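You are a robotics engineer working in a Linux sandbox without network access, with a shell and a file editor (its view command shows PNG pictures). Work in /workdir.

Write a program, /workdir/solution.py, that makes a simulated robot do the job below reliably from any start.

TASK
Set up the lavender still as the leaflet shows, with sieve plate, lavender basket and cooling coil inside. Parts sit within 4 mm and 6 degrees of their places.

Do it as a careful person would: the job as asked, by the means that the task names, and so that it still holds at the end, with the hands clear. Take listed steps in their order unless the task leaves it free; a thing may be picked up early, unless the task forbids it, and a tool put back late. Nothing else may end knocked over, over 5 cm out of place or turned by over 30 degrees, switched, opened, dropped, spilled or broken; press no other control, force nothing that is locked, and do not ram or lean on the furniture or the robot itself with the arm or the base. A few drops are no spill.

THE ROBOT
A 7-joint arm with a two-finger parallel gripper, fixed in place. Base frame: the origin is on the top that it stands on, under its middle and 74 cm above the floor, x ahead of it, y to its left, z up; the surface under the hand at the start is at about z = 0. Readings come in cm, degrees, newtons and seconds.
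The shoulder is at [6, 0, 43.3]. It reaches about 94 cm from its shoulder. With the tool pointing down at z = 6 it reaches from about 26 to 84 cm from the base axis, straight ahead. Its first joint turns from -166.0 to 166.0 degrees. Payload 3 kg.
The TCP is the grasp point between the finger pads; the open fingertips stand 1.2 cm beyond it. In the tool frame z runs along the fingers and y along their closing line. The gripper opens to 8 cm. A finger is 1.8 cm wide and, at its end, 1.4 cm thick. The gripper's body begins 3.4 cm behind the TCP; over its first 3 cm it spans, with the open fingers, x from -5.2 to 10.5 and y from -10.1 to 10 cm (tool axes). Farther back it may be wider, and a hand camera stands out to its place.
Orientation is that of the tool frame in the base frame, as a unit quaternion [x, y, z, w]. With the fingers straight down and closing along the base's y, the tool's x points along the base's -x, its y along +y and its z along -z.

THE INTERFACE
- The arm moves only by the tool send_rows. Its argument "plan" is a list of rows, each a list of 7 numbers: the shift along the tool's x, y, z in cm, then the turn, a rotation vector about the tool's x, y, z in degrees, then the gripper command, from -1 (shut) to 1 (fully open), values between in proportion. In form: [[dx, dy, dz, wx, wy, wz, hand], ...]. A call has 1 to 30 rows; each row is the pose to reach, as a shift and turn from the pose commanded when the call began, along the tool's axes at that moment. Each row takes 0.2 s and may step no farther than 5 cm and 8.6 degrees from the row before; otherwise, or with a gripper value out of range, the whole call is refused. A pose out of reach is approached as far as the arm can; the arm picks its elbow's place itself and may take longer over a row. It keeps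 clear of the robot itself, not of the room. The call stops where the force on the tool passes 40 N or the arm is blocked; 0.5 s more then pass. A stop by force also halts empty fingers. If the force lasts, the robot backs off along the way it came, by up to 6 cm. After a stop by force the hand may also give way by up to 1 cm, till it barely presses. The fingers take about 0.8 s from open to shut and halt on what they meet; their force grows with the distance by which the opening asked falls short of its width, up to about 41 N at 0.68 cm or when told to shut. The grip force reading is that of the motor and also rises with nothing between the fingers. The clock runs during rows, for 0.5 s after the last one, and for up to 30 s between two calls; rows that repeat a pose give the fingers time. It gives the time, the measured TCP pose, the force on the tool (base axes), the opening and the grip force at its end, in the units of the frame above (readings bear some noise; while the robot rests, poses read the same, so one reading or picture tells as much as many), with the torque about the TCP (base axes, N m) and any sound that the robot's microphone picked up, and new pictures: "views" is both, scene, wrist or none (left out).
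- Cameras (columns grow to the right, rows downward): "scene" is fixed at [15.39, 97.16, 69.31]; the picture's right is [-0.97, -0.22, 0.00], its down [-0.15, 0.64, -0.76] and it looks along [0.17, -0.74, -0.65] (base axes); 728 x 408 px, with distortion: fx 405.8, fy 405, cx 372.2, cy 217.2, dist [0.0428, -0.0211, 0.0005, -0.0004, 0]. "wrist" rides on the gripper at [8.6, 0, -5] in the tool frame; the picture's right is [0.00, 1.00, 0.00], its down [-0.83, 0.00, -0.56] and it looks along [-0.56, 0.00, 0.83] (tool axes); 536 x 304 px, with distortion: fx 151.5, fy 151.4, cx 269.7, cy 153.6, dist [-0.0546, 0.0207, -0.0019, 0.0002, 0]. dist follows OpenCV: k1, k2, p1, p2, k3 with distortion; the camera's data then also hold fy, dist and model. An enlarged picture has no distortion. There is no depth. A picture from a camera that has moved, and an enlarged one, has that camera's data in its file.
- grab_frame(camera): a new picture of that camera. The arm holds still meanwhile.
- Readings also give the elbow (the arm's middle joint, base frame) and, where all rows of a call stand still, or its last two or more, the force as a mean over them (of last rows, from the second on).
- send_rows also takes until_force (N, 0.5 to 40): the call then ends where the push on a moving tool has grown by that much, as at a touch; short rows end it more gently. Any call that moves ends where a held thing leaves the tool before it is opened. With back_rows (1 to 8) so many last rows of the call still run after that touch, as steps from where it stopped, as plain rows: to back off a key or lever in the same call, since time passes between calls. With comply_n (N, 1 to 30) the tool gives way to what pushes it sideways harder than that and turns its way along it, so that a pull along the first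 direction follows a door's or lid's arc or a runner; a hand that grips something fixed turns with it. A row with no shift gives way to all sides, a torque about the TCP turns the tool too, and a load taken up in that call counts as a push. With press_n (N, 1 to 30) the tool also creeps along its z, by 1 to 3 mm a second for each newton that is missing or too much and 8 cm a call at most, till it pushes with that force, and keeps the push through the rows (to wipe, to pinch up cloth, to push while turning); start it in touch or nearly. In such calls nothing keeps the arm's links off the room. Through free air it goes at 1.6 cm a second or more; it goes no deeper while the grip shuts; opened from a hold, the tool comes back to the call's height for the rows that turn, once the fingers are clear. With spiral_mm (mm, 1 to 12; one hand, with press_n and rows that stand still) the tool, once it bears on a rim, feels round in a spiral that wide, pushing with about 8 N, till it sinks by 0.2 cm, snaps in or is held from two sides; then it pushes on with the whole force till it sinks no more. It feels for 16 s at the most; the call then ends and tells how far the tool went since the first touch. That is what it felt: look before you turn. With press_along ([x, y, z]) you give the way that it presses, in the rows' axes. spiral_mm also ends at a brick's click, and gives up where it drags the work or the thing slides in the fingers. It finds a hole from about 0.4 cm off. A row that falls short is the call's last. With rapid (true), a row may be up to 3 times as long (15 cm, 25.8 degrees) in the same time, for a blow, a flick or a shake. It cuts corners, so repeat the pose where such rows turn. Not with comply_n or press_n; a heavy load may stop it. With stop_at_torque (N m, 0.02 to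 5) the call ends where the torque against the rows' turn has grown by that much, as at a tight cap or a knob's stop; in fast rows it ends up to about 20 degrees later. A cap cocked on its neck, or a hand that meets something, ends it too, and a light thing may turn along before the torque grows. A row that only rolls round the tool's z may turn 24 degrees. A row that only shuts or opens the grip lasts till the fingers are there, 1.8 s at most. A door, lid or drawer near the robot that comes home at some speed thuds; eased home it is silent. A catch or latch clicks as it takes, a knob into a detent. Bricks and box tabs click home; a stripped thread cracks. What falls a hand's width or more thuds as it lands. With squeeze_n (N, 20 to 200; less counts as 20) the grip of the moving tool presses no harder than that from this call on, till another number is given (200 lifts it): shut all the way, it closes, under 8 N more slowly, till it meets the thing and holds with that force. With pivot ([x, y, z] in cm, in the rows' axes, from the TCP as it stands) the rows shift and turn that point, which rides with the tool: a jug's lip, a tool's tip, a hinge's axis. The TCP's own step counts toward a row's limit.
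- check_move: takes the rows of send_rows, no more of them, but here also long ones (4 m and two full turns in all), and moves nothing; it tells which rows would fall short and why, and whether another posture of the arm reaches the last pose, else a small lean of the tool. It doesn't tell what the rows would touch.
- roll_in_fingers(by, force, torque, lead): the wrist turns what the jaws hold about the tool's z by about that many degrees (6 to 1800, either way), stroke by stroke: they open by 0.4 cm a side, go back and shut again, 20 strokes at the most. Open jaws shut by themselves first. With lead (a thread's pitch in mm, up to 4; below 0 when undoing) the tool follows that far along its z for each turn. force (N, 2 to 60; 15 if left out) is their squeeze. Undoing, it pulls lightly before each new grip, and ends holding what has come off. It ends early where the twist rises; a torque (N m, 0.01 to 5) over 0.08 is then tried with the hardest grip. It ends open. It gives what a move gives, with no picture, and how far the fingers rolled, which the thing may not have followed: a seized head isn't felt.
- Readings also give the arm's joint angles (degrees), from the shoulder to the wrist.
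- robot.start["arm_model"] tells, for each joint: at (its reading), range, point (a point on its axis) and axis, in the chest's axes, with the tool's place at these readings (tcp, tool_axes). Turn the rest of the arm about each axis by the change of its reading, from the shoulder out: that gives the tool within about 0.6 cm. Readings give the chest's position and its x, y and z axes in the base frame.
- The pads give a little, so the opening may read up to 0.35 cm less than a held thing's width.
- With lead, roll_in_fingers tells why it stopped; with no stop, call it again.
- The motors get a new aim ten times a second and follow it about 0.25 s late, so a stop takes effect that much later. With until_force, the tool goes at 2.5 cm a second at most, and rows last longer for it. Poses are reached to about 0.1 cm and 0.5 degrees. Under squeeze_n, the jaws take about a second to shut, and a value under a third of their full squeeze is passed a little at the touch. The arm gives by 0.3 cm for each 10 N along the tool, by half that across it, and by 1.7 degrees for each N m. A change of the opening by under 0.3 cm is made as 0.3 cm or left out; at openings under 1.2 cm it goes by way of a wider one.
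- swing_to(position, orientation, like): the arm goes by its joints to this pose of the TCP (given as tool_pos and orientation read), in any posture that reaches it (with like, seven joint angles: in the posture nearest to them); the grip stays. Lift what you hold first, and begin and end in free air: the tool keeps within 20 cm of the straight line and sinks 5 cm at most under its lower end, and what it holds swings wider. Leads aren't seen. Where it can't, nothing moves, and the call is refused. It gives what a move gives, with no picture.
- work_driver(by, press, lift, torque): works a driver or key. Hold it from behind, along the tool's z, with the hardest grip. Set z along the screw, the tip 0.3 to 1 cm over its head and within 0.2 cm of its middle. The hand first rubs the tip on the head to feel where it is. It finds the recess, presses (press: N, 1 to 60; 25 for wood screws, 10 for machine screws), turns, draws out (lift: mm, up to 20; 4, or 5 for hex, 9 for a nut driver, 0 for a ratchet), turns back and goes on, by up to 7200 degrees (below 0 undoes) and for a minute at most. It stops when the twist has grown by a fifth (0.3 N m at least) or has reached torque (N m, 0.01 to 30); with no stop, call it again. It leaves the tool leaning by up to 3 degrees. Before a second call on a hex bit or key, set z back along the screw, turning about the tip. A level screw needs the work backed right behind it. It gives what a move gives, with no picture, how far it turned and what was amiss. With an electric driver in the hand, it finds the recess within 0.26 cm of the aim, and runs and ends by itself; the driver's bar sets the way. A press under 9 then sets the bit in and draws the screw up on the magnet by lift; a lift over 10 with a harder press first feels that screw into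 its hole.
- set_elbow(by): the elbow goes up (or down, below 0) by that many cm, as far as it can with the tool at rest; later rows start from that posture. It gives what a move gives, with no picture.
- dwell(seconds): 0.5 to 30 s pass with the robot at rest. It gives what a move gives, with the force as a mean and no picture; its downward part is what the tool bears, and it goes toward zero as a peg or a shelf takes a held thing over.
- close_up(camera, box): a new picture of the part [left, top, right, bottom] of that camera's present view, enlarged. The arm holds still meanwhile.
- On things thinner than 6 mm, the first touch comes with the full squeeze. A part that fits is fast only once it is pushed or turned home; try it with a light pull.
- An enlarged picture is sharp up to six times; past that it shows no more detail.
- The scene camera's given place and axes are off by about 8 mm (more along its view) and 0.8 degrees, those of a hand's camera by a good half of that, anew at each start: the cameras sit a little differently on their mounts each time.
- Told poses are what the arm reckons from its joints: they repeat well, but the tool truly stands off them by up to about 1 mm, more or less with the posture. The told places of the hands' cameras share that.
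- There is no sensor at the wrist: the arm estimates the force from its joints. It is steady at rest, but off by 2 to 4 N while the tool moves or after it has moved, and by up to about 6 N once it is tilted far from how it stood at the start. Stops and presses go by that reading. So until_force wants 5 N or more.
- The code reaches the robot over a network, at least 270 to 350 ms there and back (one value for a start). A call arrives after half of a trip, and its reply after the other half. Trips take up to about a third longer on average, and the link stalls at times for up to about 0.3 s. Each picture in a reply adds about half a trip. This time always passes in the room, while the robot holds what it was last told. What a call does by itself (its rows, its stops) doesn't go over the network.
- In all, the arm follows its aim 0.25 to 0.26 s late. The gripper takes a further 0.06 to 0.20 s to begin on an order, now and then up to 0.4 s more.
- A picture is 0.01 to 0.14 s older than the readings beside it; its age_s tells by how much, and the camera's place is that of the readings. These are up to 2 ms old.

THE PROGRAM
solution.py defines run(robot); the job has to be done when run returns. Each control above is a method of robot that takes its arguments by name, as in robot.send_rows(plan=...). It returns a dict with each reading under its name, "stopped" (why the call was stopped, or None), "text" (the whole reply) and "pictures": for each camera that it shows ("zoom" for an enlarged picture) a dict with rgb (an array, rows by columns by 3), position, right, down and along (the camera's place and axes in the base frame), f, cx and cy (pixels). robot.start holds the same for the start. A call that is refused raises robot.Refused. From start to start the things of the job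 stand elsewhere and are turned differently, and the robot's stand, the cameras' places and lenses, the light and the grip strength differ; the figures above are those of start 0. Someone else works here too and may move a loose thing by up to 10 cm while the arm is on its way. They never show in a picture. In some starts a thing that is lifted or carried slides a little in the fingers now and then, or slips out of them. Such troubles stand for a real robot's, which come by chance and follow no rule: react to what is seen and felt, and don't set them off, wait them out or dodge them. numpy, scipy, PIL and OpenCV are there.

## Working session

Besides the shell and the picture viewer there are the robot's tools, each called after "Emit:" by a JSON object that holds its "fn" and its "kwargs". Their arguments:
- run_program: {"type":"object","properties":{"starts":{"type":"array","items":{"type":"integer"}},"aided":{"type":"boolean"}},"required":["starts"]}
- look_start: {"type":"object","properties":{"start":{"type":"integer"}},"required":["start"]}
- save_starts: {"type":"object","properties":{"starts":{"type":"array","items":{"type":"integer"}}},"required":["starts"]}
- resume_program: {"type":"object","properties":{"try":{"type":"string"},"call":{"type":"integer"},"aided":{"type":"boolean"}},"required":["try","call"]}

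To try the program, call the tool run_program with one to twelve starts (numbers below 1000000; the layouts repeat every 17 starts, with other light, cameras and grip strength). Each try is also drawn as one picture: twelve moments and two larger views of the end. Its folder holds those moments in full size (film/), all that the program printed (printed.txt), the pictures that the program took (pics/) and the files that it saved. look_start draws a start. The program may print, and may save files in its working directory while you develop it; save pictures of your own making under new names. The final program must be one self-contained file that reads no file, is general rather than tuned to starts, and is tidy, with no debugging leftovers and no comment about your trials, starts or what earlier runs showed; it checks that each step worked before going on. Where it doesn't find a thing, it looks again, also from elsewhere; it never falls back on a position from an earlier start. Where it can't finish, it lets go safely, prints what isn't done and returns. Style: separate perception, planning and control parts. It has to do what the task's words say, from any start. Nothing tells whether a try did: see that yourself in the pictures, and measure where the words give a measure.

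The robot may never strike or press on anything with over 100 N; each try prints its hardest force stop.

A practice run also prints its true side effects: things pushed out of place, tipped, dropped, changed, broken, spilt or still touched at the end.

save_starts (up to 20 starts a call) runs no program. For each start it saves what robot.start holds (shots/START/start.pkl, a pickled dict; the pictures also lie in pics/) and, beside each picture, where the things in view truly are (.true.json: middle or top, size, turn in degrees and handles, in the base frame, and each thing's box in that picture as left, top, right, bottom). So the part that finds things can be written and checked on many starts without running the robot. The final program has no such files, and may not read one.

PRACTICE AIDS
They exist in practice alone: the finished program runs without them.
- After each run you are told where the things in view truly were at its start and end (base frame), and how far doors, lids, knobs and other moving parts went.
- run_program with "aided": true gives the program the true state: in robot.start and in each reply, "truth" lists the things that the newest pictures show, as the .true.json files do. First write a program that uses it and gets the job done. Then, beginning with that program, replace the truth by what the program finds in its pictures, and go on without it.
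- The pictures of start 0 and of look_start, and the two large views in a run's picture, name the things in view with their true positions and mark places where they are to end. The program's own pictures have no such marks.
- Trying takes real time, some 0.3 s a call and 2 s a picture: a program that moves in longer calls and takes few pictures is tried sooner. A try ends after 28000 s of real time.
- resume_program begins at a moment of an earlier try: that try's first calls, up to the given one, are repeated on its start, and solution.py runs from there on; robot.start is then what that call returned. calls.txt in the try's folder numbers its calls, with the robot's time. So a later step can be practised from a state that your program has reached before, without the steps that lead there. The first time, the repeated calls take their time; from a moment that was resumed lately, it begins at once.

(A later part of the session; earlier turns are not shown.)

```bash
cd /workdir && cat src/d_things.py
```

```text
# ======================================================================
# What is known beforehand: the robot's own shape and the shapes of the things
# ======================================================================

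FINGERTIP, PAD_HALF_WIDTH, FULL_OPENING = 1.2, 0.9, 8.0
LENS = np.array([8.6, 0.0, -5.0])
CLEAR_SIGHT = unit([-0.4, 0.0, 0.92])  # a line of sight from the lens that passes well clear of the fingers

PALM = Body(
    Box(HAND, (-1.85, 1.85), (-10.2, 10.2), (-3.4, -5.0)),
    Box(HAND, (-2.25, 2.25), (-10.4, 10.4), (-5.0, -7.0)),
    Box(HAND, (-2.8, 2.8), (-10.4, 10.4), (-7.0, -10.0)),
    Box(HAND, (-3.5, 3.5), (-10.0, 10.0), (-10.0, -15.0)),
    Box(HAND, (-5.3, -2.0), (-2.1, 2.1), (-4.3, -8.5)),
    Box(HAND, (-1.4, 1.4), (-1.4, 1.4), (-1.4, 1.4), at=shift(9.0, 0, -6.6) @ turn(y=-34)),
    Box(HAND, (0, 6.5), (-0.7, 0.7), (-0.7, 0.7), at=shift(2.5, 0, -9.6) @ turn(y=-23)),
    tube(HAND, 4.8, (0, 0, -10.5), (0, 0, -18)),
)


@functools.lru_cache(maxsize=None)
def fingers_at(opening):
    """The fingers in the tool's frame when they are this far apart."""
    boxes = []
    for side in (0, 180):
        at = turn(z=side) @ shift(y=opening / 2)
        boxes += [Box(HAND, (-0.9, 0.9), (0, 1.45), (-0.7, FINGERTIP), at=at),
                  Box(HAND, (-1.0, 1.0), (-0.55, 0), (-2.2, 0), at=at @ shift(0, 1.45, -0.6) @ turn(x=33)),
                  Box(HAND, (-1.05, 1.05), (1.1, 2.65), (-3.4, -2.2), at=at)]
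    return Body(*boxes)


PLINTH = Body(Box(IRON, (-20, 15), (-12.8, 22), (7, 10)), tube(IRON, 12.0, (0, 0, 0), (0, 0, 7)),
              tube(IRON, 3.5, (-16, 17.5, 10), (-16, 17.5, 100)), tube(HAND, 8.0, (5, 0, 10), (5, 0, 46)))


class Hold:
    """A stretch of a part, from `low` to `high` along the z of `at`, that the pads can squeeze along its y."""

    def __init__(self, width, low, high, at=None, cost=0.0):
        self.width, self.low, self.high, self.cost = width, low, high, cost
        self.at = np.eye(4) if at is None else at


class Kind:
    """A kind of thing. `period` is the turn after which it looks the same (0: round); `bulk` is the room it takes.

    A part goes `depth` deep into its `seat`, a pose in the frame of the thing that it stands `on`.
    `weight` is its centre of mass, `rests` are the tilts in which it can lie on the table, and
    `stowed` is its pose on the parts board, if that has a hole for it."""

    def __init__(self, name, body, period=0, bulk=None, on=None, seat=None, depth=0.0, holds=(), weight=0.0, rests=(),
                 stowed=None):
        self.name, self.body, self.period, self.bulk = name, body, period, bulk or body
        self.on, self.seat, self.depth, self.holds, self.rests, self.stowed = on, seat, depth, holds, rests, stowed
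        self.weight = np.array([0.0, 0.0, weight]) if np.isscalar(weight) else np.array(weight, float)
        self.foot = np.linalg.norm(body.corners[body.corners[:, 2] < 0.01, :2], axis=1).max(initial=0)

    def points(self):
        return self.bulk.surface(0.6 if self.on else 0.9 if self.bulk.reach < 25 else 2.5)

    def colours(self):
        """The materials by which it stands out from the table."""
        shapes = self.body.shapes if self.on else self.body.shapes[:1]
        materials = {material for shape in shapes for material in shape.materials}
        return list(materials - {STEEL, WHITE, IRON} or materials)

    def spins(self, pose):
        """All the poses in which it looks as it does in this one."""
        return [pose @ turn(z=a) for a in range(0, 360, self.period or 10)]

    def spun(self, pose, near):
        """Of all the poses in which it looks as it does in `pose`, the one most like `near`."""
        relative = pose[:3, :3].T @ near[:3, :3]
        angle = math.degrees(math.atan2(relative[1, 0] - relative[0, 1], relative[0, 0] + relative[1, 1]))
        return pose @ turn(z=round(angle / self.period) * self.period if self.period else angle)

    def attitudes(self, tilt, step):
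        """Its poses on the table at this tilt and at headings `step` apart, with its middle over the origin."""
        pose = turn(x=tilt)
        middle = apply(pose, self.body.middle)
        pose = moved(pose, [-middle[0], -middle[1], -apply(pose, self.body.corners)[:, 2].min()])
        return [turn(z=yaw) @ pose for yaw in np.arange(0, (self.period or 1) if tilt % 180 == 0 else 360, step)]


BOILER_X, COOLER_X, BOARD_TOP, POST_ANGLES = -7.0, 9.0, 2.2, (90, 210, 330)
NECK_SPAN = COOLER_X - BOILER_X
SOCKETS = (0, 0, 7.0), (0, 0, 14.0)  # the mouths for the swan neck, on the dome and on the coil


def station(x, spread, shoulder, bore):
    """Three posts with pins round a brass ring."""
    z = BOARD_TOP
    posts = [Lathe(IRON, (0, z), (0.45, z), (0.45, shoulder), (0.22, shoulder), (0.22, shoulder + 1.17),
                   (0.13, shoulder + 1.4), (0, shoulder + 1.4), at=frame(level(a) * spread + [x, 0, 0]))
             for a in POST_ANGLES]
    return [Lathe(BRASS, (bore, z), (bore + 0.28, z), (bore + 0.28, z + 0.6), (bore, z + 0.6), at=shift(x)), *posts]


def ring_kind(name, inner, outer, spread, seat):
    lugs = [Lathe(IRON, (0.4, 0), (0.74, 0), (0.74, 1), (0.27, 1), (0.27, 0.2), at=frame(level(a) * spread))
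            for a in POST_ANGLES]
    body = Body(Lathe(IRON, (inner, 0), (outer, 0), (outer, 1), (inner + 0.12, 1), (inner, 0.88)), *lugs)
    holds = [Hold(outer - inner, 0, 1, turn(z=aside) @ shift(y=-(inner + outer) / 2) @ turn(z=flip), abs(aside) / 100)
             for aside in (0, -14, 14, -28, 28) for flip in (0, 180)]
    return Kind(name, body, 120, on="stand", seat=seat, depth=1.4, holds=holds, weight=0.5)


def swan_neck_body():
    bends = [(0, 0, 7.4), (5.05, 0, 7.85), (11.05, 0, 7.05), (15.5, 0, 5.6), (NECK_SPAN, 0, 3.8), (NECK_SPAN, 0, 1.8)]
    return Body(
        Lathe(BRASS, (0, 3.8), (0.42, 3.8), (0.55, 3.95), (0.55, 5.2), (1, 5.2), (1, 5.55), COPPER, (0.88, 5.55),
              BRASS, (0.88, 8.6), (0.88, 10.1), (0.52, 10.1), (0.35, 9.9), (0.35, 8), (0, 8)),
        Lathe(BRASS, (0, 0), (0.42, 0), (0.55, 0.15), (0.55, 1.4), (1, 1.4), (1, 1.8), (0, 1.8), at=shift(NECK_SPAN)),
        *[tube(COPPER, 0.64, a, b) for a, b in zip(bends, bends[1:])])


STAND = Kind("stand", Body(Box(WOOD, (-16.94, 16.94), (-8.46, 8.46), (0, BOARD_TOP - 0.18)),
                           *station(BOILER_X, 5.8, 8.0, 2.72), *station(COOLER_X, 4.6, 12.0, 2.42)), 360)

# The parts, in the order of the leaflet.
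PARTS = (
    Kind("spirit burner",
         Body(Lathe(BRASS, (0, 0), (2.3, 0), (2.5, 0.2), (2.5, 2.2), STEEL, (0.6, 3), (0.6, 3.8), WHITE, (0.3, 3.8),
                    (0.3, 4.4), (0.2, 4.5), (0, 4.5))),
         on="stand", seat=shift(BOILER_X, 0, BOARD_TOP), depth=0.7, weight=1.4, rests=(90, 130),
         holds=[Hold(5.0, 0.4, 2.2), Hold(1.2, 3.0, 3.8)]),
    ring_kind("large ring", 4.0, 5.2, 5.8, shift(BOILER_X, 0, 8.0)),
    Kind("boiler",
         Body(Lathe(COPPER, (0, 0), (3.55, 0), (3.9, 0.45), (3.9, 0.9), (4.7, 0.9), (4.7, 1.2), (5, 2.15), (5, 3.4),
                    (4.3, 4.8), (2.9, 5.8), BRASS, (2.9, 6.2), (2.9, 7.8), (2.68, 7.8), COPPER, (2.6, 7.68), (2.6, 6.2),
                    (2, 6.2), (2, 5.8), (3, 4), (3, 0.5), (0, 0.5))),
         on="large ring", seat=shift(z=0.1), depth=0.9, weight=3.3, rests=(90, 115, 180),
         holds=[Hold(5.8, 5.8, 7.8)]),
    Kind("sieve plate",
         Body(Lathe(STEEL, (0, 0), (2.5, 0), (2.5, 0.18), (0.59, 0.18), (0.59, 2.4), (0, 2.4))),
         on="boiler", seat=shift(z=6.2), depth=1.6, weight=0.5, rests=(132,), holds=[Hold(1.2, 0.2, 2.4)]),
    Kind("short column",
         Body(Lathe(BRASS, (2.2, 0), (2.4, 0), (2.52, 0.15), (2.52, 1.1), (2.88, 1.1), COPPER, (2.85, 1.9), (2.85, 7.5),
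                    (2.65, 7.5), (2.55, 7.38), (2.55, 2.25), (1.93, 2.25), BRASS, (1.93, 2.1), (2.2, 1.9))),
         on="boiler", seat=shift(z=6.72), depth=1.1, weight=3.5, rests=(90, 180), holds=[Hold(5.7, 2.0, 7.5)]),
    Kind("lavender basket",
         Body(Lathe(PURPLE, (0, 0), (2.3, 0), STEEL, (2.3, 3.87), (2.37, 3.87), (2.37, 4), PURPLE, (2.25, 4),
                    STEEL, (0.59, 4), (0.59, 7.1), (0, 7.1))),
         on="short column", seat=shift(z=2.28), depth=5.2, weight=2.4, rests=(90,),
         holds=[Hold(1.2, 4.0, 7.1), Hold(4.6, 0.2, 4.0, cost=3)]),
    Kind("onion dome",
         Body(Lathe(BRASS, (2.25, 0), (2.36, 0), (2.48, 0.15), (2.48, 1), (2.85, 1), COPPER, (2.85, 1.3), (3.4, 1.9),
                    (3.57, 2.65), (3.4, 3.5), (2.72, 4.3), BRASS, (1.09, 5.2), (1.09, 7), (0.82, 7), COPPER,
                    (0.63, 6.78), (0.63, 4.5), (2.25, 3))),
         on="short column", seat=shift(z=6.5), depth=1.0, weight=2.9, rests=(65, 123),
         holds=[Hold(2.15, 5.2, 7.0), Hold(7.1, 1.9, 3.5, cost=4)]),
    Kind("blue flask",
         Body(Lathe(BLUE, (0, 0), (1.95, 0), (2.2, 0.3), (2.2, 2), (1.15, 3.42), (1.15, 5.2), (0.89, 5.2),
                    (0.78, 5.07), (0.78, 3.4), (0, 3.4))),
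         on="stand", seat=shift(COOLER_X, 0, BOARD_TOP), depth=0.7, weight=1.9, rests=(90, 109, 180),
         holds=[Hold(2.3, 3.45, 5.2), Hold(4.4, 0.3, 2.0, cost=3)]),
    Kind("funnel",
         Body(Lathe(WHITE, (0.32, 0), (0.62, 0), (0.75, 0.12), (0.75, 1.4), (1.2, 1.4), (2, 2.6), (2, 3.6), (1.68, 3.6),
                    (1.68, 2.6), (0.32, 1.55))),
         on="blue flask", seat=shift(z=3.8), depth=1.4, weight=2.2, rests=(62, 90, 180), stowed=shift(8, -7, 0.6),
         holds=[Hold(4.0, 2.6, 3.6), Hold(1.5, 0.1, 1.4, cost=3)]),
    ring_kind("small ring", 2.67, 4.0, 4.6, shift(COOLER_X, 0, 12.0)),
    Kind("tall cooler",
         Body(Lathe(COPPER, (0.42, 0), (2.25, 0), (2.45, 0.25), (2.45, 0.8), (2.86, 0.8), BRASS, (2.86, 2.72),
                    COPPER, (2.86, 2.88), BRASS, (2.86, 7.85), COPPER, (2.86, 8), (2.86, 10), (2.66, 10), (2.57, 9.85),
                    (2.57, 1.3), (1.33, 1.2), (0.42, 0.6))),
         on="small ring", seat=shift(z=0.1), depth=0.9, weight=4.3, rests=(90, 180), holds=[Hold(5.72, 1.0, 10.0)]),
    Kind("cooling coil",
         Body(Lathe(COPPER, (0, 0), (0.25, 0), (0.35, 0.1), BRASS, (0.35, 2.1), (1.17, 2.6), (1.17, 2.95), (0, 2.95)),
              tube(COPPER, 1.9, (0, 0, 3.6), (0, 0, 9.7)),
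              Lathe(BRASS, (0, 11), (2.5, 11), (2.5, 11.3), (1.09, 11.3), (1.09, 14), (0.82, 14), (0.63, 13.78),
                    (0.63, 12), (0, 12))),
         on="tall cooler", seat=shift(z=-1.6), depth=11.6, weight=8.0, rests=(86,), stowed=shift(1, -7),
         holds=[Hold(2.15, 11.4, 14.0), Hold(3.9, 5.0, 9.7, cost=3)]),
    Kind("swan neck", swan_neck_body(), 360, on="onion dome", seat=shift(z=1.8), depth=1.4, weight=(6.9, 0, 6.2),
         rests=(90, -90), stowed=shift(z=0.6),
         holds=[Hold(1.28, -0.9, 0.9, shift(7.0, 0, 7.6) @ turn(x=roll) @ turn(z=flip), abs(roll) / 25)
                for flip in (0, 180) for roll in (0, -30, 30, -60, 60, -90, 90)]),
    Kind("thermometer",
         Body(Lathe(STEEL, (0, 0), (0.18, 0), (0.3, 0.1), (0.3, 1.5), (1.67, 1.5), (1.67, 2.7), WHITE, (1.62, 2.8),
                    (0, 2.8))),
         on="swan neck", seat=shift(z=8.6), depth=1.5, weight=2.1, rests=(45, 90, 180), stowed=shift(15, -7, 0.5),
         holds=[Hold(3.33, 1.5, 2.8)]),
)

# What else stands on the table. The wall is behind the leaflet.
PARTS_BOARD = Kind("parts board", Body(Box(WOOD, (-2.5, 18.5), (-9.5, 2.5), (0, 2)),
                                       Box(WOOD, (-2, 2), (-2, 2), (2, 5.8))), 360)
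HOLE_DEPTH = 2.0
SHEET = Box(PRINT, (-21.1, 21.1), (0, 0.2), (0, 30.3), at=shift(0, -9.6, 0.2) @ turn(x=-29.5))
LEAFLET = Kind("leaflet", Body(SHEET), 360, bulk=Body(SHEET, Box(WHITE, (-21.1, 21.1), (-5, 9.7), (0, 8))))
WALL = Kind("wall", Body(Box(TABLE, (-30, 110), (9.5, 9.6), (0, 70))), 360)
PLANT = Kind("lavender plant",
             Body(Lathe(CLAY, (0, 0), (4, 0), (5.3, 8), (5.45, 10.3), (4.9, 10.3), IRON, (4.3, 8.2), (0, 8.2))),
             bulk=Body(Lathe(CLAY, (0, 0), (4, 0), (5.6, 10), (9.3, 14), (9.3, 23), (7.5, 27), (7, 32.5), (0, 32.5))))
PHIAL = Kind("oil phial", Body(Lathe(GLASS, (0, 0), (1.7, 0), WHITE, (1.7, 1.3), GLASS, (1.7, 4.3), (1.7, 4.8),
                                     (0.9, 6.3), IRON, (0.9, 6.55), (0.9, 8), (0, 8))))


class Thing:
    """A thing of some kind; its pose is None while it is unknown."""

    def __init__(self, kind, pose=None):
        self.kind, self.name, self.pose, self.seated = kind, kind.name, pose, False

    @property
    def middle(self):
        return apply(self.pose, self.kind.body.middle)
```

```bash
cd /workdir && cat src/e_fit.py src/f_find.py
```

```text
# ======================================================================
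# Perception: fitting shapes to the edges in pictures
# ======================================================================

EDGE_CONTRAST = 22.0
EDGE_DIRECTIONS = 8
TABLE_GREY = 175.0

# The ranges of hue, saturation and brightness in which the materials show, once the table is a neutral grey.
ANY_HUE = (-99, 999)
COLOURS = {
    TABLE: (ANY_HUE, (-1, 0.12), (0.35, 0.9)), COPPER: ((-8, 30), (0.35, 2), (0.08, 2)),
    BRASS: ((24, 55), (0.22, 2), (0.2, 2)), STEEL: (ANY_HUE, (-1, 0.16), (0.3, 2)),
    WHITE: (ANY_HUE, (-1, 0.12), (0.4, 2)), IRON: (ANY_HUE, (-1, 0.4), (-1, 0.46)),
    PURPLE: ((243, 280), (0.12, 2), (0.15, 2)), BLUE: ((212, 236), (0.35, 2), (0.15, 2)),
    WOOD: ((28, 45), (0.15, 0.6), (0.5, 2)), CLAY: ((12, 23), (0.4, 0.68), (0.2, 2)),
    GLASS: ((8, 27), (0.35, 2), (0.12, 0.6)), PRINT: (ANY_HUE, (-1, 0.1), (0.72, 2)),
}


class View:
    """An undistorted picture. `optics` holds the colour balance and the error of the camera's mount."""

    def __init__(self, picture, optics, tool, opening):
        self.rgb, self.optics = np.asarray(picture["rgb"]), optics
        u, _, v = np.linalg.svd(np.array([picture["right"], picture["down"], picture["along"]], float).T)
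        self.told = frame(picture["position"], u @ v)
        self.f, self.centre = float(picture["f"]), np.array([picture["cx"], picture["cy"]], float)
        self.size = np.array(self.rgb.shape[1::-1])
        self.tool, self.fingers = tool, fingers_at(round(opening, 1))
        self._layers = {}

    @property
    def camera(self):
        return self.told @ self.optics.mount

    def image(self):
        return cv2.GaussianBlur((self.rgb * self.optics.gain).astype(np.float32), (0, 0), 0.8)

    def tensor(self):
        """How strongly the colour changes along x and y: the sums xx, xy and yy."""
        dx, dy = (cv2.Sobel(self.image, cv2.CV_32F, *order) / 4 for order in ((1, 0), (0, 1)))
        scale = (0.5 + self.image.mean(axis=2) / 255) ** 2
        return [np.sum(a * b, axis=2) / scale for a, b in ((dx, dx), (dx, dy), (dy, dy))]

    def likeness(self):
        """For each material, how much each pixel looks like it."""
        hue, saturation, brightness = cv2.split(cv2.cvtColor(self.image / 255, cv2.COLOR_RGB2HSV))
        channels = (((hue + 40) % 360 - 40, 5), (saturation, 0.07), (brightness, 0.1))
        layers = np.ones((len(COLOURS),) + hue.shape, np.float32)
        for material, ranges in COLOURS.items():
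            for (channel, soft), (low, high) in zip(channels, ranges):
                layers[material] *= np.clip(1 + np.minimum(channel - low, high - channel) / soft, 0, 1)
        busy = (self.tensor[0] + self.tensor[2] > EDGE_CONTRAST ** 2).astype(np.float32)
        layers[PRINT] = np.prod([np.minimum(3 * cv2.blur(x, (31, 31)), 1) for x in (layers[PRINT], busy)], axis=0)
        return (layers * 255).astype(np.uint8)

    def layers(self, slack):
        """The likenesses, followed by maps of the edges that lie within `slack` pixels, one for each direction."""
        if slack not in self._layers:
            xx, xy, yy = self.tensor
            across = [np.sqrt(np.abs(xx * c * c + 2 * xy * c * s + yy * s * s))
                      for c, s, _ in map(level, np.arange(EDGE_DIRECTIONS) * 180 / EDGE_DIRECTIONS)]
            disc = cv2.getStructuringElement(cv2.MORPH_ELLIPSE, (2 * slack + 1,) * 2)
            excess = [np.maximum(g - across[k - EDGE_DIRECTIONS // 2], 0) for k, g in enumerate(across)]
            edges = [cv2.dilate((255 * g / (g + EDGE_CONTRAST)).astype(np.uint8), disc) for g in excess]
            self._layers[slack] = np.concatenate([self.likeness, edges])
        return self._layers[slack]

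    def uncovered(self, screens):
        """A mask of the pixels, within the border, that the (body, pose) pairs cover with boards at most."""
        mask = np.zeros(self.rgb.shape[:2], np.uint8)
        mask[1:-1, 1:-1] = 1
        for body, pose in screens:
            for shape in body.shapes:
                seen = apply(inverse(self.camera) @ pose @ shape.at, shape.corners)
                if seen[:, 2].min() > 0.5 and WOOD not in shape.materials:
                    cv2.fillConvexPoly(mask, cv2.convexHull(self.project(seen).round().astype(np.int32)), 0)
        return mask

    def project(self, seen):
        """Pixels of points that are given in the camera's frame."""
        return self.f * seen[..., :2] / np.maximum(seen[..., 2:], 0.1) + self.centre

    def pixels(self, points):
        return self.project(apply(inverse(self.camera), points))

    def scale_at(self, point):
        """Pixels to a centimetre."""
        return self.f / np.linalg.norm(self.camera[:3, 3] - point)

    def within(self, pixels, border=0):
        return np.all((pixels >= border) & (pixels <= self.size - 1 - border), axis=-1)

    def rays(self, pixels):
        flat = (np.asarray(pixels, float) - self.centre) / self.f
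        return np.concatenate([flat, np.ones(flat.shape[:-1] + (1,))], axis=-1) @ self.camera[:3, :3].T

    def sample(self, pixels):
        """Interpolated colours at a two-dimensional array of pixels."""
        return cv2.remap(self.image, pixels.astype(np.float32), None, cv2.INTER_LINEAR, borderMode=cv2.BORDER_REPLICATE)

    def shows(self, point, reach=0.0):
        """Whether the picture takes in some of the ball round this point."""
        seen = apply(inverse(self.camera), point)
        return seen[2] > 1 and bool(self.within(self.project(seen), -self.f * reach / seen[2]))


def unhidden(points, lens, screens):
    """Which of the points none of the (body, pose) pairs hides from the lens."""
    clear = np.ones(len(points), bool)
    for body, pose in screens:
        own, eye = apply(inverse(pose), points[clear]), apply(inverse(pose), lens)
        clear[clear] = body.cast(own + 0.03 * unit(eye - own), eye - own)[0] > 1
    return clear


class Outline:
    """The edges that a body would show in a view; `screens` are (body, pose) pairs that may hide them."""

    def __init__(self, view, camera, body, pose, screens=(), spacing=4.0):
        self.view = view
        eye = apply(inverse(pose), camera[:3, 3])
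        step = spacing * max(np.linalg.norm(eye - body.middle) - body.reach / 3, 3.0) / view.f
        points, tangents = body.edges(eye, step)
        relative = inverse(camera) @ pose
        seen = apply(relative, points)
        keep = np.flatnonzero((seen[:, 2] > 1) & view.within(view.project(seen), 3))
        keep = keep[unhidden(apply(pose, points[keep]), camera[:3, 3], screens)]
        self.points, self.whole = points[keep], len(points)
        self.pixels = view.project(seen[keep])
        along = view.project(apply(relative, self.points + 0.01 * tangents[keep])) - self.pixels
        self.normals = unit(along)[:, ::-1] * [1, -1]

    def profiles(self, span):
        """The strength of the picture's edges across the outline, from -span to span pixels."""
        across = np.arange(-span - 1, span + 2)[None, :, None] * self.normals[:, None]
        along = self.normals[:, None, ::-1] * [1.5, -1.5]
        strip = sum(self.view.sample(self.pixels[:, None] + across + k * along) for k in (-1, 0, 1)) / 3
        change = np.linalg.norm(strip[:, 2:] - strip[:, :-2], axis=2)
        return change / (0.5 + strip[:, 1:-1].mean(axis=2) / 255)

    def match(self, span):
        """Find the picture's edge beside each point; sets `offsets`, `targets` and `weights`."""
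        self.offsets, self.weights = np.zeros(len(self.points)), np.zeros(len(self.points))
        if len(self.points):
            strength = self.profiles(span + 1)
            left, mid, right = strength[:, :-2], strength[:, 1:-1], strength[:, 2:]
            steps = np.arange(-span, span + 1)
            merit = np.where((mid >= left) & (mid > right), mid / (mid + EDGE_CONTRAST), 0)
            best = np.arange(len(mid)), np.argmax(merit * np.exp(-(steps / (1.2 * span)) ** 2), axis=1)
            curve = np.minimum(left[best] - 2 * mid[best] + right[best], -1e-6)
            self.offsets = steps[best[1]] + np.clip(0.5 * (left[best] - right[best]) / curve, -0.5, 0.5)
            self.weights = np.clip(2 * merit[best] - 0.3, 0, 1)
        self.targets = self.pixels + self.offsets[:, None] * self.normals
        return self

    def misses(self, relative):
        """How far the points lie from their edges if the body stands at `relative` to the camera."""
        return np.sum((self.view.project(apply(relative, self.points)) - self.targets) * self.normals, axis=1)

    def support(self, tolerance=1.3):
        """For each point, how well an edge of the picture bears it out."""
        return np.minimum(self.weights * 2, 1) * (np.abs(self.offsets) < tolerance)


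def fit_edges(sightings, slack, spans=(10, 6, 4, 3, 2), spacing=4.0):
    """Adjust parameters, which start at zero, until outlines lie on their pictures' edges.

    `sightings(parameters)` lists (view, camera pose, body, body pose, screens); `slack` tells how far
    each parameter is expected to be off. Gives the parameters and the last outlines."""
    slack = np.asarray(slack, float)
    values = np.zeros(len(slack))

    def outlines_at(span):
        return [Outline(*sighting, spacing=spacing).match(span) for sighting in sightings(values)]

    for span in spans:
        outlines = outlines_at(span)

        def misses(trial):
            return np.concatenate([o.misses(inverse(s[1]) @ s[3]) for o, s in zip(outlines, sightings(trial))])

        miss = misses(values)
        slopes = np.stack([(misses(values + step) - miss) / 1e-3 for step in np.eye(len(slack)) * 1e-3], axis=1)
        trust = np.concatenate([o.weights for o in outlines]) / 4
        change = np.zeros(len(slack))
        for scale in np.geomspace(span, max(span / 5, 0.5), 6):
            weights = trust / (1 + ((miss + slopes @ change) / scale) ** 2) ** 2
            normal = slopes.T @ (slopes * weights[:, None]) + np.diag(slack ** -2)
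            change = -np.linalg.solve(normal, slopes.T @ (weights * miss) + values / slack ** 2)
        values = values + change
    return values, outlines_at(2)


def nudged(pose, values, about=(0, 0, 0)):
    """The pose shifted and turned, along the outer axes, about one of its own points."""
    pivot = apply(pose, about)
    return frame(pivot + values[:3], rotation_of(values[3:6])) @ frame(-pivot) @ pose


def support_of(outlines):
    """The share of the outlines that the pictures bear out; it is less where little of the body is in view."""
    support = np.concatenate([o.support() for o in outlines])
    return float(support.sum() / (len(support) + 0.2 * max(o.whole for o in outlines) + 1))


# ======================================================================
# Perception: finding things in pictures
# ======================================================================

Find = namedtuple("Find", "score kind pose")
PLAUSIBLE, CONVINCING = 0.3, 0.5

# How far a pose may be off, along and about x, y and z.
RESTING = np.array([0.5, 0.5, 0.003, 0.02, 0.02, 6.0])
LYING = np.array([0.5, 0.5, 0.1, 3.0, 3.0, 6.0])
SEATED = np.array([0.2, 0.2, 0.003, 0.05, 0.05, 2.0])
FIXED = np.full(6, 1e-4)
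SLID = np.array([0.4, 0.15, 0.4, 0.01, 0.01, 0.01])
HELD = np.array([0.4, 0.15, 0.4, 3.0, 8.0, 3.0])
SPUN = np.array([0.01, 0.01, 0.01, 0.01, 0.01, 3.0])
LOOSE = np.array([0.5, 0.5, 0.4, 6.0, 6.0, 6.0])


def slack_at_rest(pose):
    return RESTING if abs(pose[2, 2]) > 0.999 else LYING


def patches(body, eye, count=11):
    """Points on a body as seen from `eye` and their materials; then points on rays that just miss it."""
    axes = swing(UP, body.middle - eye)
    seen = (body.corners - eye) @ axes
    flat = seen[:, :2] / np.maximum(seen[:, 2:], 0.5)
    spread = np.linspace(-0.5, 0.5, count)
    grid = np.stack(np.meshgrid(spread, spread), axis=-1).reshape(-1, 2)
    grid = (flat.min(axis=0) + flat.max(axis=0)) / 2 + 1.35 * np.ptp(flat, axis=0) * grid
    rays = np.column_stack([grid, np.ones(len(grid))]) @ axes.T
    reach, materials = body.cast(eye, rays)
    hit = np.isfinite(reach)
    beside = cv2.dilate(hit.reshape(count, count).astype(np.uint8), np.ones((3, 3))).ravel().astype(bool) & ~hit
    around = eye + rays[beside] * np.linalg.norm(body.middle - eye)
    return eye + rays[hit] * reach[hit, None], materials[hit], around


def screens_before(view, point, reach, screens):
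    """The fingers, and those of the (body, pose) pairs that may hide some of the ball round a point."""
    lens = view.camera[:3, 3]
    found = [(view.fingers, view.tool)]
    for body, pose in screens:
        middle = apply(pose, body.middle)
        share = np.clip((middle - lens) @ (point - lens) / np.sum((point - lens) ** 2), 0, 1)
        if np.linalg.norm(lens + share * (point - lens) - middle) < body.reach + share * reach:
            found.append((body, pose))
    return found


def overlap(a, b):
    """Whether two finds or things claim the same piece of the table."""
    a, b = (cv2.convexHull(apply(x.pose, x.kind.body.corners)[:, :2].astype(np.float32)) for x in (a, b))
    return cv2.intersectConvexConvex(a, b)[0] > 0.25 * min(cv2.contourArea(a), cv2.contourArea(b))


class Search:
    """Looks for things in a set of views, among the things that are known."""

    def __init__(self, views, known):
        self.views, self.known = views, known
        self.screens = [(PLINTH, np.eye(4))] + [(t.kind.body, t.pose) for t in known if t.kind is not WALL]

    def masks(self):
        return {view: view.uncovered([(view.fingers, view.tool), *self.screens]) for view in self.views}

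    def best_views(self, point, reach, count):
        """The views that show the most of the ball round a point."""
        probes = point + reach * np.array([(0, 0, 0), *map(level, range(0, 360, 60))])
        ranked = []
        for view in self.views:
            if view.shows(point, reach):
                column, row = np.clip(view.pixels(probes), 0, view.size - 1).astype(int).T
                ranked.append((np.mean(self.masks[view][row, column]) * view.scale_at(point) ** 0.5, view))
        return [view for share, view in sorted(ranked, key=lambda entry: -entry[0])[:count] if share > 0]

    def promise(self, kind, spot, half):
        """How much of the kind's colours and of clear edges shows round a spot, up to 1."""
        shares = []
        for view in self.best_views(spot, half, 2):
            (x, y), scale = view.pixels(spot).astype(int), view.scale_at(spot)
            span, size = int(scale * (half + kind.body.reach / 3)), scale * np.sort(np.ptp(kind.body.bounds, axis=0))
            window = np.s_[max(y - span, 0):max(y + span, 0), max(x - span, 0):max(x + span, 0)]
            mask = self.masks[view][window]
            coloured = np.sum(np.max([view.likeness[m][window] for m in kind.colours], axis=0) * mask > 128)
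            edged = np.sum((view.tensor[0][window] + view.tensor[2][window]) * mask > 25 ** 2)
            shares.append(min(coloured / (0.25 * size[1] * size[2]), edged / (8 * size[2]), 1))
        return np.mean(shares) if shares else 0.0

    def scores(self, kind, pose, views, offsets, step):
        """How well the kind matches at the pose when shifted by each of the offsets, which are `step` apart."""
        sums, counts = np.zeros((3, len(offsets))), np.zeros((3, len(offsets)))
        for view in views:
            relative, mask = inverse(view.camera) @ pose, self.masks[view]
            eye = inverse(relative)[:3, 3]
            points, tangents = kind.body.edges(eye, kind.body.reach / 5)
            along = view.project(apply(relative, points + 0.01 * tangents)) - view.project(apply(relative, points))
            direction = np.arctan2(along[:, 0], -along[:, 1]) / np.pi * EDGE_DIRECTIONS
            surface, materials, around = patches(kind.body, eye)
            groups = ((points, len(COLOURS) + direction.round().astype(int) % EDGE_DIRECTIONS),
                      (surface, materials), (around, np.full(len(around), TABLE)))
            layers = view.layers(int(0.5 * step * view.scale_at(apply(pose, kind.body.middle))))
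            shifts = (offsets @ view.camera[:3, :3]).astype(np.float32)
            for k, (spots, layer) in enumerate(groups):
                x, y, z = apply(relative, spots).astype(np.float32).T[:, :, None] + shifts.T[:, None]
                z = view.f / np.maximum(z, 1)
                column = np.clip(x * z + np.float32(view.centre[0] + 0.5), 0, view.size[0] - 1).astype(np.int32)
                row = np.clip(y * z + np.float32(view.centre[1] + 0.5), 0, view.size[1] - 1).astype(np.int32)
                index = row * view.size[0] + column
                seen = mask.take(index)
                sums[k] += np.sum(layers.take(index + layer[:, None] * mask.size) * seen, axis=0) / max(len(spots), 1)
                counts[k] += np.sum(seen, axis=0) / max(len(spots), 1)
        edges, surface, around = sums / 255 / (counts + 0.15)
        return edges * surface * (0.5 + 0.5 * around)

    def best_near(self, kind, poses, half, view_count):
        """The best match when the kind is slid up to `half` from these poses, which share their middle."""
        step = np.clip(kind.body.reach / 14, 0.3, 1.5)
        line = np.arange(-half, half + step, step)
        offsets = np.stack(np.meshgrid(line, line, [0.0]), axis=-1).reshape(-1, 3)
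        views = self.best_views(apply(poses[0], kind.body.middle), max(half, kind.body.reach / 2), view_count)
        scores = np.array([self.scores(kind, pose, views, offsets, step) for pose in poses])
        which, where = np.unravel_index(scores.argmax(), scores.shape)
        return Find(scores.max(), kind, moved(poses[which], offsets[where]))

    def vacant(self, find):
        """Whether a thing can be there: parts may lie on the boards, and nothing is behind the wall."""
        for thing in self.known:
            if thing.kind is WALL:
                if apply(inverse(thing.pose) @ find.pose, find.kind.body.middle)[1] > WALL.body.middle[1] + 2:
                    return False
            elif not (find.kind.on and thing.kind in (STAND, PARTS_BOARD)) and overlap(find, thing):
                return False
        return True

    def candidates(self, kind, tilts, centre=(0, 0, 0), radius=88.0, count=3):
        """The best matches within `radius` of a point, fitted to the edges and rated."""
        half = max(5.0, 0.6 * kind.body.reach)
        cells = math.ceil((radius - half) / 2 / half)
        line = np.arange(-cells, cells + 1) * 2 * half
        spots = [np.add(centre, (x, y, 0)) for x in line for y in line if math.hypot(x, y) < radius + half / 2]
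        spots = [spot for spot in spots if self.promise(kind, spot + UP * min(kind.body.middle[2], 4), half) > 0.35]
        stride = 120 if kind.period == 120 else 30 if kind.body.reach < 22 else 10
        rough = [self.best_near(kind, [moved(pose, spot) for pose in kind.attitudes(tilt, stride)], half, 2)
                 for tilt in tilts for spot in spots]
        found, seen = [], []
        for find in sorted(rough, key=lambda find: -find.score):
            middle = apply(find.pose, kind.body.middle)
            if len(found) < count and all(np.linalg.norm(middle - other) > half / 2 for other in seen) and self.vacant(find):
                seen.append(middle)
                turns = np.arange(-stride / 2, stride / 2 + 1, min(7.5, stride / 2)) if kind.period or abs(find.pose[2, 2]) < 0.99 else [0]
                flips = (0, 180) if len(turns) > 1 and stride == 30 else (0,)
                poses = [nudged(find.pose, (0, 0, 0, 0, 0, a + b), kind.body.middle) for a in turns for b in flips]
                pose = self.best_near(kind, poses, half / 2, 3).pose
                found.append(self.fitted(kind, pose, slack_at_rest(pose) * max(1, kind.body.reach / 8)))
        return sorted(found, key=lambda find: -find.score)

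    def share_in_view(self, kind, pose):
        """The largest share of a thing that one of the views shows unhidden."""
        points, shares = apply(pose, kind.body.surface(kind.body.reach / 3)), [0.0]
        for view in self.views:
            screens = screens_before(view, apply(pose, kind.body.middle), kind.body.reach, self.screens)
            shares.append(np.mean([view.shows(point) for point in points] & unhidden(points, view.camera[:3, 3], screens)))
        return max(shares)

    def again(self, kind, pose, slack):
        """The best fit at or close to a pose."""
        find = self.fitted(kind, pose, slack)
        if find.score < CONVINCING:
            turns = (-12, -6, 0, 6, 12) if kind.period or abs(pose[2, 2]) < 0.99 else (0,)
            poses = [nudged(pose, (0, 0, 0, 0, 0, a), kind.body.middle) for a in turns]
            find = best_of([find, self.fitted(kind, self.best_near(kind, poses, 1.5, 3).pose, slack)])
        return find

    def in_hand(self, kind, pose, tool, expected):
        """The fit of a held part that assumes the least movement in the fingers, if it rates nearly as the best."""
        finds = [self.fitted(kind, pose, slack, tool) for slack in (FIXED, SLID, HELD)]
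        if best_of(finds).score < expected:
            finds.append(self.swung(kind, pose, tool))
        find = simplest_of(finds, 0.87)
        return self.respun(find) if kind.period == 120 else find

    def respun(self, find):
        """A ring turned about its own axis till its lugs fit."""
        rough = best_of([self.fitted(find.kind, find.pose @ turn(z=a), FIXED) for a in sorted(range(-21, 22, 3), key=abs)])
        return self.fitted(find.kind, rough.pose, SPUN, rough.pose)

    def swung(self, kind, pose, tool):
        """The best fit of a held part that may have slid far between the fingers and swung about their closing line."""
        line = np.arange(-2.1, 2.2, 0.3)
        offsets = np.stack(np.meshgrid(line, [0.0], line), axis=-1).reshape(-1, 3) @ tool[:3, :3].T
        rough = []
        for pitch in range(-104, 105, 8):
            swung = tool @ turn(y=pitch) @ inverse(tool) @ pose
            scores = self.scores(kind, swung, self.views, offsets, 0.5)
            rough.append(Find(scores.max(), kind, moved(swung, offsets[scores.argmax()])))
        return best_of([self.fitted(kind, find.pose, HELD, tool) for find in sorted(rough, key=lambda f: -f.score)[:4]])

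    def fitted(self, kind, pose, slack, about=None):
        """The pose fitted to the edges, with a rating of how well edges and colours agree with it.

        `slack` holds along and about the axes of the frame `about`, or of the base frame at the thing's middle."""
        body, middle = kind.body, apply(pose, kind.body.middle)
        about = frame(middle) if about is None else about
        sights = [(view, screens_before(view, middle, body.reach, self.screens))
                  for view in self.views if view.shows(middle, body.reach / 2)]
        if not sights:
            return Find(0.0, kind, pose)

        def trial(values):
            return about @ nudged(np.eye(4), values) @ inverse(about) @ pose

        def sightings(values):
            return [(view, view.camera, body, trial(values), screens) for view, screens in sights]

        reach = 1.3 * max(slack[:3]) * max(view.scale_at(middle) for view, _ in sights)
        values, outlines = fit_edges(sightings, slack, [span for span in (12, 8, 5) if span < reach + 3] + [3, 2])
        return Find(support_of(outlines) * colour_match(sightings(values)), kind, trial(values))


def best_of(finds):
    return max(finds, key=lambda find: find.score)


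def simplest_of(finds, share):
    """The first of the finds that has this share of the best rating."""
    return next(find for find in finds if find.score >= share * best_of(finds).score)


def colour_match(sightings):
    """The share of the visible surface that has the colour of its material."""
    total, count = 0.0, 5
    for view, camera, body, pose, screens in sightings:
        points, materials, _ = patches(body, apply(inverse(pose), camera[:3, 3]), 19)
        points = apply(pose, points)
        keep = unhidden(points, camera[:3, 3], screens) & view.within(view.pixels(points))
        column, row = view.pixels(points[keep]).round().astype(int).T
        total, count = total + np.sum(view.likeness[materials[keep], row, column] / 255), count + np.sum(keep)
    return total / count
```

```bash
cd /workdir && cat src/g_scene.py src/i_arm.py src/j_scout.py
```

```text
# ======================================================================
# Perception: what stands where on the table
# ======================================================================

class Optics:
    """What is learnt about the hand camera: the colour balance, and how it truly sits on its mount."""

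    def __init__(self):
        self.gain, self.mount = np.ones(3), np.eye(4)

    def balance(self, views):
        """Take the commonest colour near the robot, the table's, for a neutral grey."""
        ground = np.array([level(a) * r for a in range(-70, 71, 2) for r in range(22, 56, 2)])
        colours = []
        for view in views:
            pixels = view.pixels(ground)
            column, row = pixels[view.within(pixels)].astype(int).T
            colours.append(view.rgb[row, column].astype(float))
        colours = np.concatenate(colours)
        self.gain = TABLE_GREY / np.median(colours[np.ptp(colours, axis=1) < 0.25 * colours.max(axis=1)], axis=0)

    def calibrate(self, views, stand, screens):
        """Fit the mount and the stand's pose together."""
        sights = [(view, screens_before(view, stand.middle, STAND.body.reach, screens))
                  for view in views if view.shows(stand.middle, 12)]

        def sightings(values):
            mount, pose = self.mount @ nudged(np.eye(4), values[6:]), nudged(stand.pose, values[:6])
            return [(view, view.told @ mount, STAND.body, pose, hiding) for view, hiding in sights]

        values, outlines = fit_edges(sightings, [*RESTING, *[0.5] * 3, *[0.4] * 3], (16, 10, 6, 4, 3, 2))
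        self.mount, stand.pose = self.mount @ nudged(np.eye(4), values[6:]), nudged(stand.pose, values[:6])
        return support_of(outlines)


class Scene:
    """The stand, the parts and the other things, as last seen."""

    def __init__(self, optics):
        self.optics, self.stand, self.others = optics, Thing(STAND), []
        self.parts = [Thing(kind) for kind in PARTS]
        self.named = {thing.name: thing for thing in [self.stand, *self.parts]}

    def things(self, *without):
        return [t for t in [self.stand, *self.parts, *self.others] if t.pose is not None and t not in without]

    def search(self, views, *without):
        return Search(views, self.things(*without))

    def missing(self):
        return [thing for thing in [self.stand, *self.parts] if thing.pose is None]

    def loose_near(self, part, radius):
        """The other things round a part that somebody might have moved."""
        return [thing for thing in self.things(part) if not thing.seated and thing.kind not in (STAND, LEAFLET, WALL)
                and np.linalg.norm((thing.middle - part.middle)[:2]) < radius]

    def holes_for(self, kind):
        return [t.pose @ kind.stowed for t in self.others if t.kind is PARTS_BOARD and kind.stowed is not None]

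    def supports(self, part):
        """The things that a seated part stands on."""
        return [self.named[name] for name in (part.kind.on, *(["cooling coil"] if part.name == "swan neck" else []))]

    def seat_of(self, part):
        """Where the part belongs, going by the things that it stands on."""
        first, *second = self.supports(part)
        seat = first.pose @ part.kind.seat
        if second:
            high, low = apply(first.pose, SOCKETS[0]), apply(second[0].pose, SOCKETS[1])
            seat = frame([*(high + low)[:2] / 2, seat[2, 3]]) @ turn(z=heading(low - high)) @ shift(-NECK_SPAN / 2)
        return seat

    def depth_of(self, part):
        """How far the part has to rise to come out of the seat or the hole that it is in."""
        places = [(hole, HOLE_DEPTH) for hole in self.holes_for(part.kind)] + [(self.seat_of(part), part.kind.depth)]
        return max([depth for pose, depth in places if np.linalg.norm(part.middle - apply(pose, part.kind.body.middle))
                    < 1.5 + depth / 2] + [0.0])

    def refit(self, views, thing, slack, least=PLAUSIBLE):
        """Take the thing's pose from the views if they bear it out; gives their rating."""
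        find = self.search(views, thing).again(thing.kind, thing.pose, slack)
        if find.score > least:
            thing.pose = find.pose
        return find.score

    def sits(self, views, part):
        """Whether the views show the part in its seat."""
        search, kind = self.search(views, part), part.kind
        seat = kind.spun(self.seat_of(part), part.pose)
        find = simplest_of([search.fitted(kind, seat, RESTING), search.again(kind, part.pose, LOOSE)], 0.75)
        if find.score < PLAUSIBLE / 2:
            return False
        part.pose = find.pose
        off = part.middle - apply(seat, kind.body.middle)
        return abs(off[2]) < 0.3 and math.hypot(*off[:2]) < 0.6 and gap(kind.spun(seat, part.pose), part.pose)[1] < 4

    def follow(self, views, thing, radius=14.0):
        """Look for a thing round the place where it was; tells whether it is found."""
        search, kind = self.search(views, thing), thing.kind
        centre = thing.middle * (1, 1, 0)
        finds = [find for height in ((0, BOARD_TOP) if kind.on else (0,))
                 for find in search.candidates(kind, (0, *kind.rests), centre + UP * height, radius)]
        finds += [search.again(kind, pose, LOOSE) for pose in [thing.pose, *self.holes_for(kind)]]
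        if best_of(finds).score > PLAUSIBLE + 0.05:
            thing.pose = best_of(finds).pose
        return best_of(finds).score > PLAUSIBLE + 0.05

    def refresh(self, views, things):
        """Check those of the things that are well in view, and follow any that has left its place."""
        for thing in things:
            if self.search(views, thing).share_in_view(thing.kind, thing.pose) > 0.7:
                if self.refit(views, thing, slack_at_rest(thing.pose), CONVINCING) < PLAUSIBLE / 2:
                    self.follow(views, thing)

    def survey(self, views):
        """Find whatever is still missing in views from above."""
        if self.stand.pose is None:
            self.stand.pose = next((f.pose for f in self.search(views).candidates(STAND, (0,), radius=70, count=2)
                                    if f.score > 0.2), None)
            if self.stand.pose is None:
                return
            self.optics.calibrate(views, self.stand, self.search(views, self.stand).screens)
        self.find_parts_board(views)
        self.find_leaflet(views)
        self.find_small_things(views)

    def find_parts_board(self, views):
        """The swan neck stands in this board, and tells it from other boards."""
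        neck, search = self.named["swan neck"], self.search(views)
        if neck.pose is None:
            pairs = [(board, search.fitted(neck.kind, board.pose @ neck.kind.stowed, RESTING / 2))
                     for find in search.candidates(PARTS_BOARD, (0,)) for half_turn in (0, 180)
                     for board in [search.fitted(PARTS_BOARD, nudged(find.pose, (0, 0, 0, 0, 0, half_turn),
                                                                     PARTS_BOARD.body.middle), RESTING)]]
            for board, found in sorted(pairs, key=lambda pair: -pair[0].score - pair[1].score)[:1]:
                if min(board.score, found.score) > PLAUSIBLE:
                    neck.pose = found.pose
                    self.others.append(Thing(PARTS_BOARD, board.pose))

    def find_leaflet(self, views):
        if not any(thing.kind is LEAFLET for thing in self.others):
            for find in self.search(views).candidates(LEAFLET, (0,), radius=100, count=4)[:1]:
                if find.score > PLAUSIBLE + 0.05:
                    self.others += [Thing(LEAFLET, find.pose), Thing(WALL, find.pose)]

    def find_small_things(self, views):
        """Give each piece of the table to the kind that matches it best; parts may also lie on their sides."""
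        kinds = [part.kind for part in self.missing() if part.name != "swan neck"]
        search = self.search(views)
        finds = [find for kind in kinds for find in search.candidates(kind, (0,))]
        finds += [search.fitted(kind, pose, RESTING / 2) for kind in kinds for pose in self.holes_for(kind)]
        finds += [find for kind in (PLANT, PHIAL) for find in search.candidates(kind, (0,), radius=112, count=5)]
        sure = assigned(finds, CONVINCING)
        search = Search(views, self.things() + sure)
        for kind in kinds:
            if not any(find.kind is kind for find in sure):
                finds += search.candidates(kind, kind.rests)
        for find in assigned(finds, PLAUSIBLE):
            if find.kind.on:
                self.named[find.kind.name].pose = find.pose
            else:
                self.others.append(Thing(find.kind, find.pose))


def assigned(finds, least):
    """The best finds that leave each other room, one for each part."""
    taken = []
    for find in sorted(finds, key=lambda find: -find.score):
        if find.score > least and not any(find.kind.on and other.kind is find.kind or overlap(find, other) for other in taken):
            taken.append(find)
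    return taken
# ======================================================================
# Control: the arm and the gripper
# ======================================================================

class Trouble(Exception):
    """A step did not go as planned."""


class Slipped(Trouble):
    """The held part has left the fingers."""


class Arm:
    """Moves the robot and keeps its latest readings."""

    ROW_TIME, MOST_ROWS = 0.2, 30
    HOP = np.array([45, 40, 45, 45, 60, 45, 100])

    def __init__(self, robot):
        self.robot, self.kinematics = robot, Kinematics(robot.start)
        self.asked, self.held_width = FULL_OPENING, None
        self.read(robot.start)

    def read(self, reply):
        self.tool = frame(reply["tool_pos"], Rotation.from_quat(reply["orientation"]).as_matrix())
        self.joints, self.opening = np.array(reply["joint angles"], float), float(reply["gripper_width"])
        self.force = np.array(reply["force"], float)
        if self.held_width is not None and (self.opening < self.held_width - min(0.6 * self.held_width, 1.2)
                                            or "left the tool" in str(reply["stopped"])):
            self.held_width = None
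            raise Slipped("the part has left the fingers")
        return reply["stopped"]

    def rows_to(self, target, count):
        """Rows that lead straight from the measured pose to the target."""
        steps = [between(np.eye(4), inverse(self.tool) @ target, (k + 1) / count) for k in range(count)]
        return [[*map(float, T[:3, 3]), *map(float, vector_of(T[:3, :3])), self.asked / 4 - 1] for T in steps]

    def slide(self, target, speed=2.5, touch=12.0):
        """Move in a straight line, in cm a second, till the push grows by `touch`. Tells whether the way was free."""
        while True:
            distance, angle = gap(self.tool, target)
            count = max(1, math.ceil(max(distance / speed, angle / (5 * speed)) / self.ROW_TIME))
            guard = {} if touch is None else {"until_force": touch}
            if self.read(self.robot.send_rows(plan=self.rows_to(target, count)[:self.MOST_ROWS], views="none", **guard)):
                return False
            left, askew = gap(self.tool, target)
            if count <= self.MOST_ROWS:
                return left < 0.6 and askew < 2.5
            if left + askew / 5 > distance + angle / 5 - speed:
                return False

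    def can_slide(self, *poses):
        """Ask the robot whether it would get through these poses."""
        return "every row is in reach" in self.robot.check_move(plan=[self.rows_to(T, 1)[0] for T in poses])["text"]

    def swing(self, joints, halvings=2):
        """Go straight in the joints, in hops that the robot takes as they are."""
        hops = math.ceil(np.max(np.abs(joints - self.joints) / self.HOP) - 1e-6)
        for posture in np.linspace(self.joints, joints, max(hops, 1) + 1)[1:]:
            self.hop(posture, halvings)

    def hop(self, joints, halvings):
        tool = self.kinematics.tool(joints)
        try:
            reply = self.robot.swing_to(position=tool[:3, 3].tolist(), like=joints.tolist(),
                                        orientation=Rotation.from_matrix(tool[:3, :3]).as_quat().tolist())
        except self.robot.Refused as refusal:
            if not halvings:
                raise Trouble(f"a swing was refused: {refusal}") from None
            self.hop((self.joints + joints) / 2, halvings - 1)
            self.hop(joints, halvings - 1)
            return
        stopped = self.read(reply)
        if stopped:
            raise Trouble(f"a swing was stopped: {stopped}")

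    def fingers(self, opening, **options):
        self.asked = float(opening)
        self.read(self.robot.send_rows(plan=[[0.0] * 6 + [self.asked / 4 - 1]], views="none", **options))

    def open(self, opening):
        self.held_width = None
        if abs(opening - self.asked) > 0.05:
            self.fingers(opening)

    def grip(self, width, squeeze):
        """Shut the fingers; tells whether they hold something of about this width."""
        self.fingers(0.0, squeeze_n=squeeze)
        if abs(self.opening - width) < 0.45:
            self.held_width = self.opening
        return self.held_width is not None



class Eyes:
    """Takes enlarged pictures with the hand camera."""

    SHARPNESS = 22.0  # pixels to a centimetre

    def __init__(self, robot, arm, optics):
        self.robot, self.arm, self.optics = robot, arm, optics
        picture = robot.start["pictures"]["wrist"]
        self.lens = inverse(arm.tool) @ View(picture, optics, arm.tool, arm.opening).told
        self.matrix = np.array([[picture["f"], 0, picture["cx"]], [0, picture["fy"], picture["cy"]], [0, 0, 1.0]])
        self.distortion, self.size = np.array(picture["dist"], float), np.array(picture["rgb"].shape[1::-1])

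    def tile(self, middle=(0.5, 0.5), zoom=1.0):
        """The piece of the picture round `middle`, which is given in shares of its width and height."""
        corner = np.clip(np.subtract(middle, 0.5 / zoom), 0, 1 - 1 / zoom)
        box = (np.array([corner, corner + 1 / zoom]) * self.size).round().astype(int).ravel().tolist()
        picture = self.robot.close_up(camera="wrist", box=box)["pictures"]["zoom"]
        return View(picture, self.optics, self.arm.tool, self.arm.opening)

    def on(self, points, margin=1.0):
        """A view that takes in the points with a margin."""
        seen = apply(inverse(self.arm.tool @ self.lens @ self.optics.mount), points)
        seen[:, 2] = np.maximum(seen[:, 2], np.maximum(np.abs(seen[:, 0]) / 2, np.abs(seen[:, 1]) / 1.2))
        pixels = cv2.projectPoints(seen, np.zeros(3), np.zeros(3), self.matrix, self.distortion)[0][:, 0]
        scale = self.matrix[0, 0] / np.linalg.norm(seen.mean(axis=0))
        low, high = pixels.min(axis=0) - margin * scale, pixels.max(axis=0) + margin * scale
        low, high = np.clip([low, high], 0, self.size)
        zoom = min(self.SHARPNESS / scale, *(self.size / np.maximum(high - low, 1)))
        return self.tile((low + high) / 2 / self.size, np.clip(zoom, 1, 6))
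# ======================================================================
# Control: getting about, and finding things
# ======================================================================

def corners_of(*things):
    return np.concatenate([apply(thing.pose, thing.kind.body.corners) for thing in things])


class Scout:
    """Takes the hand through free air, and keeps the scene up to date."""

    SURVEY_HEIGHT, SURVEY_RADIUS = 42.0, 45.0
    SWEEP = ((-18, (0.25, 0.55)), (18, (0.35,)))  # the hand's tilt and the tiles' heights, stop by stop

    def __init__(self, robot):
        self.arm, self.scene = Arm(robot), Scene(Optics())
        self.eyes = Eyes(robot, self.arm, self.scene.optics)
        self.failed = []  # tool poses that turned out to be blocked

    def planner(self, *without):
        return Planner(self.arm.kinematics, self.scene.things(*without), self.arm.joints, self.failed)

    def travel(self, joints, part=None, load=None):
        """Swing to a posture, with the part that is held and its points."""
        space = Space(self.arm.kinematics, self.scene.things(part))
        path = Router(space, self.arm.joints, self.arm.opening, load).path(joints)
        if path is None:
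            raise Trouble("there is no free way for the arm")
        for posture in path:
            self.arm.swing(posture)

    def sweep(self, offset=0.0):
        """Views of the whole table from above."""
        arm, views = self.arm, []
        if arm.tool[2, 3] < self.SURVEY_HEIGHT and self.scene.stand.pose is None:
            arm.slide(moved(arm.tool, UP * (self.SURVEY_HEIGHT - arm.tool[2, 3])), 10, None)
        bearings = np.arange(-105, 96, 20)[::-1 if arm.tool[1, 3] > 0 else 1] + offset
        for bearing, (tilt, heights) in zip(bearings, itertools.cycle(self.SWEEP)):
            spot = arm.kinematics.shoulder * (1, 1, 0) + level(bearing) * self.SURVEY_RADIUS + UP * self.SURVEY_HEIGHT
            self.travel(arm.kinematics.best(tool_down(spot, bearing, tilt), arm.kinematics.strain))
            views += [self.eyes.tile((0.5, height), 2) for height in heights]
        return views

    def survey(self):
        """Find everything, sweeping the table anew if need be; then learn how the camera sits."""
        views = []
        for offset in (0, 10, -10):
            views += self.sweep(offset)
            self.scene.optics.balance(views)
            self.scene.survey(views)
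            if not self.scene.missing():
                break
        if self.scene.stand.pose is None:
            raise Trouble("the stand is not to be seen")
        stand, search = self.scene.stand, self.scene.search(views, self.scene.stand)
        self.scene.optics.calibrate(views + self.views_round(stand, (30, 20, 30, 20)), stand, search.screens)
        for thing in self.scene.things(stand):
            if thing.kind is not WALL:
                self.scene.refit(views, thing, slack_at_rest(thing.pose))

    def views_round(self, thing, distances, margin=1.0):
        """Views of a thing from as many sides as there are distances."""
        views = []
        for k, distance in enumerate(distances):
            yaw = heading(thing.middle) + (k + 0.5) * 360 / len(distances) - 180
            joints = self.planner().lookout(thing.middle, distance, yaw + np.arange(-30, 31, 15))
            if joints is not None:
                self.travel(joints)
                views.append(self.eyes.on(corners_of(thing), margin))
        return views

    def find(self, part):
        """Look for a part round the place where it was last, and then all over the table."""
        scene = self.scene
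        self.arm.open(FULL_OPENING)
        if part.pose is not None:
            views = self.views_round(part, (38, 38, 38), 18.0)
            scene.refresh(views, scene.loose_near(part, 25.0))
            if scene.follow(views, part, 25.0):
                return
        for offset in (10, -10):
            part.pose = None
            scene.find_small_things(self.sweep(offset))
            if part.pose is not None:
                return
        raise Trouble(f"the {part.name} is not to be seen")
```

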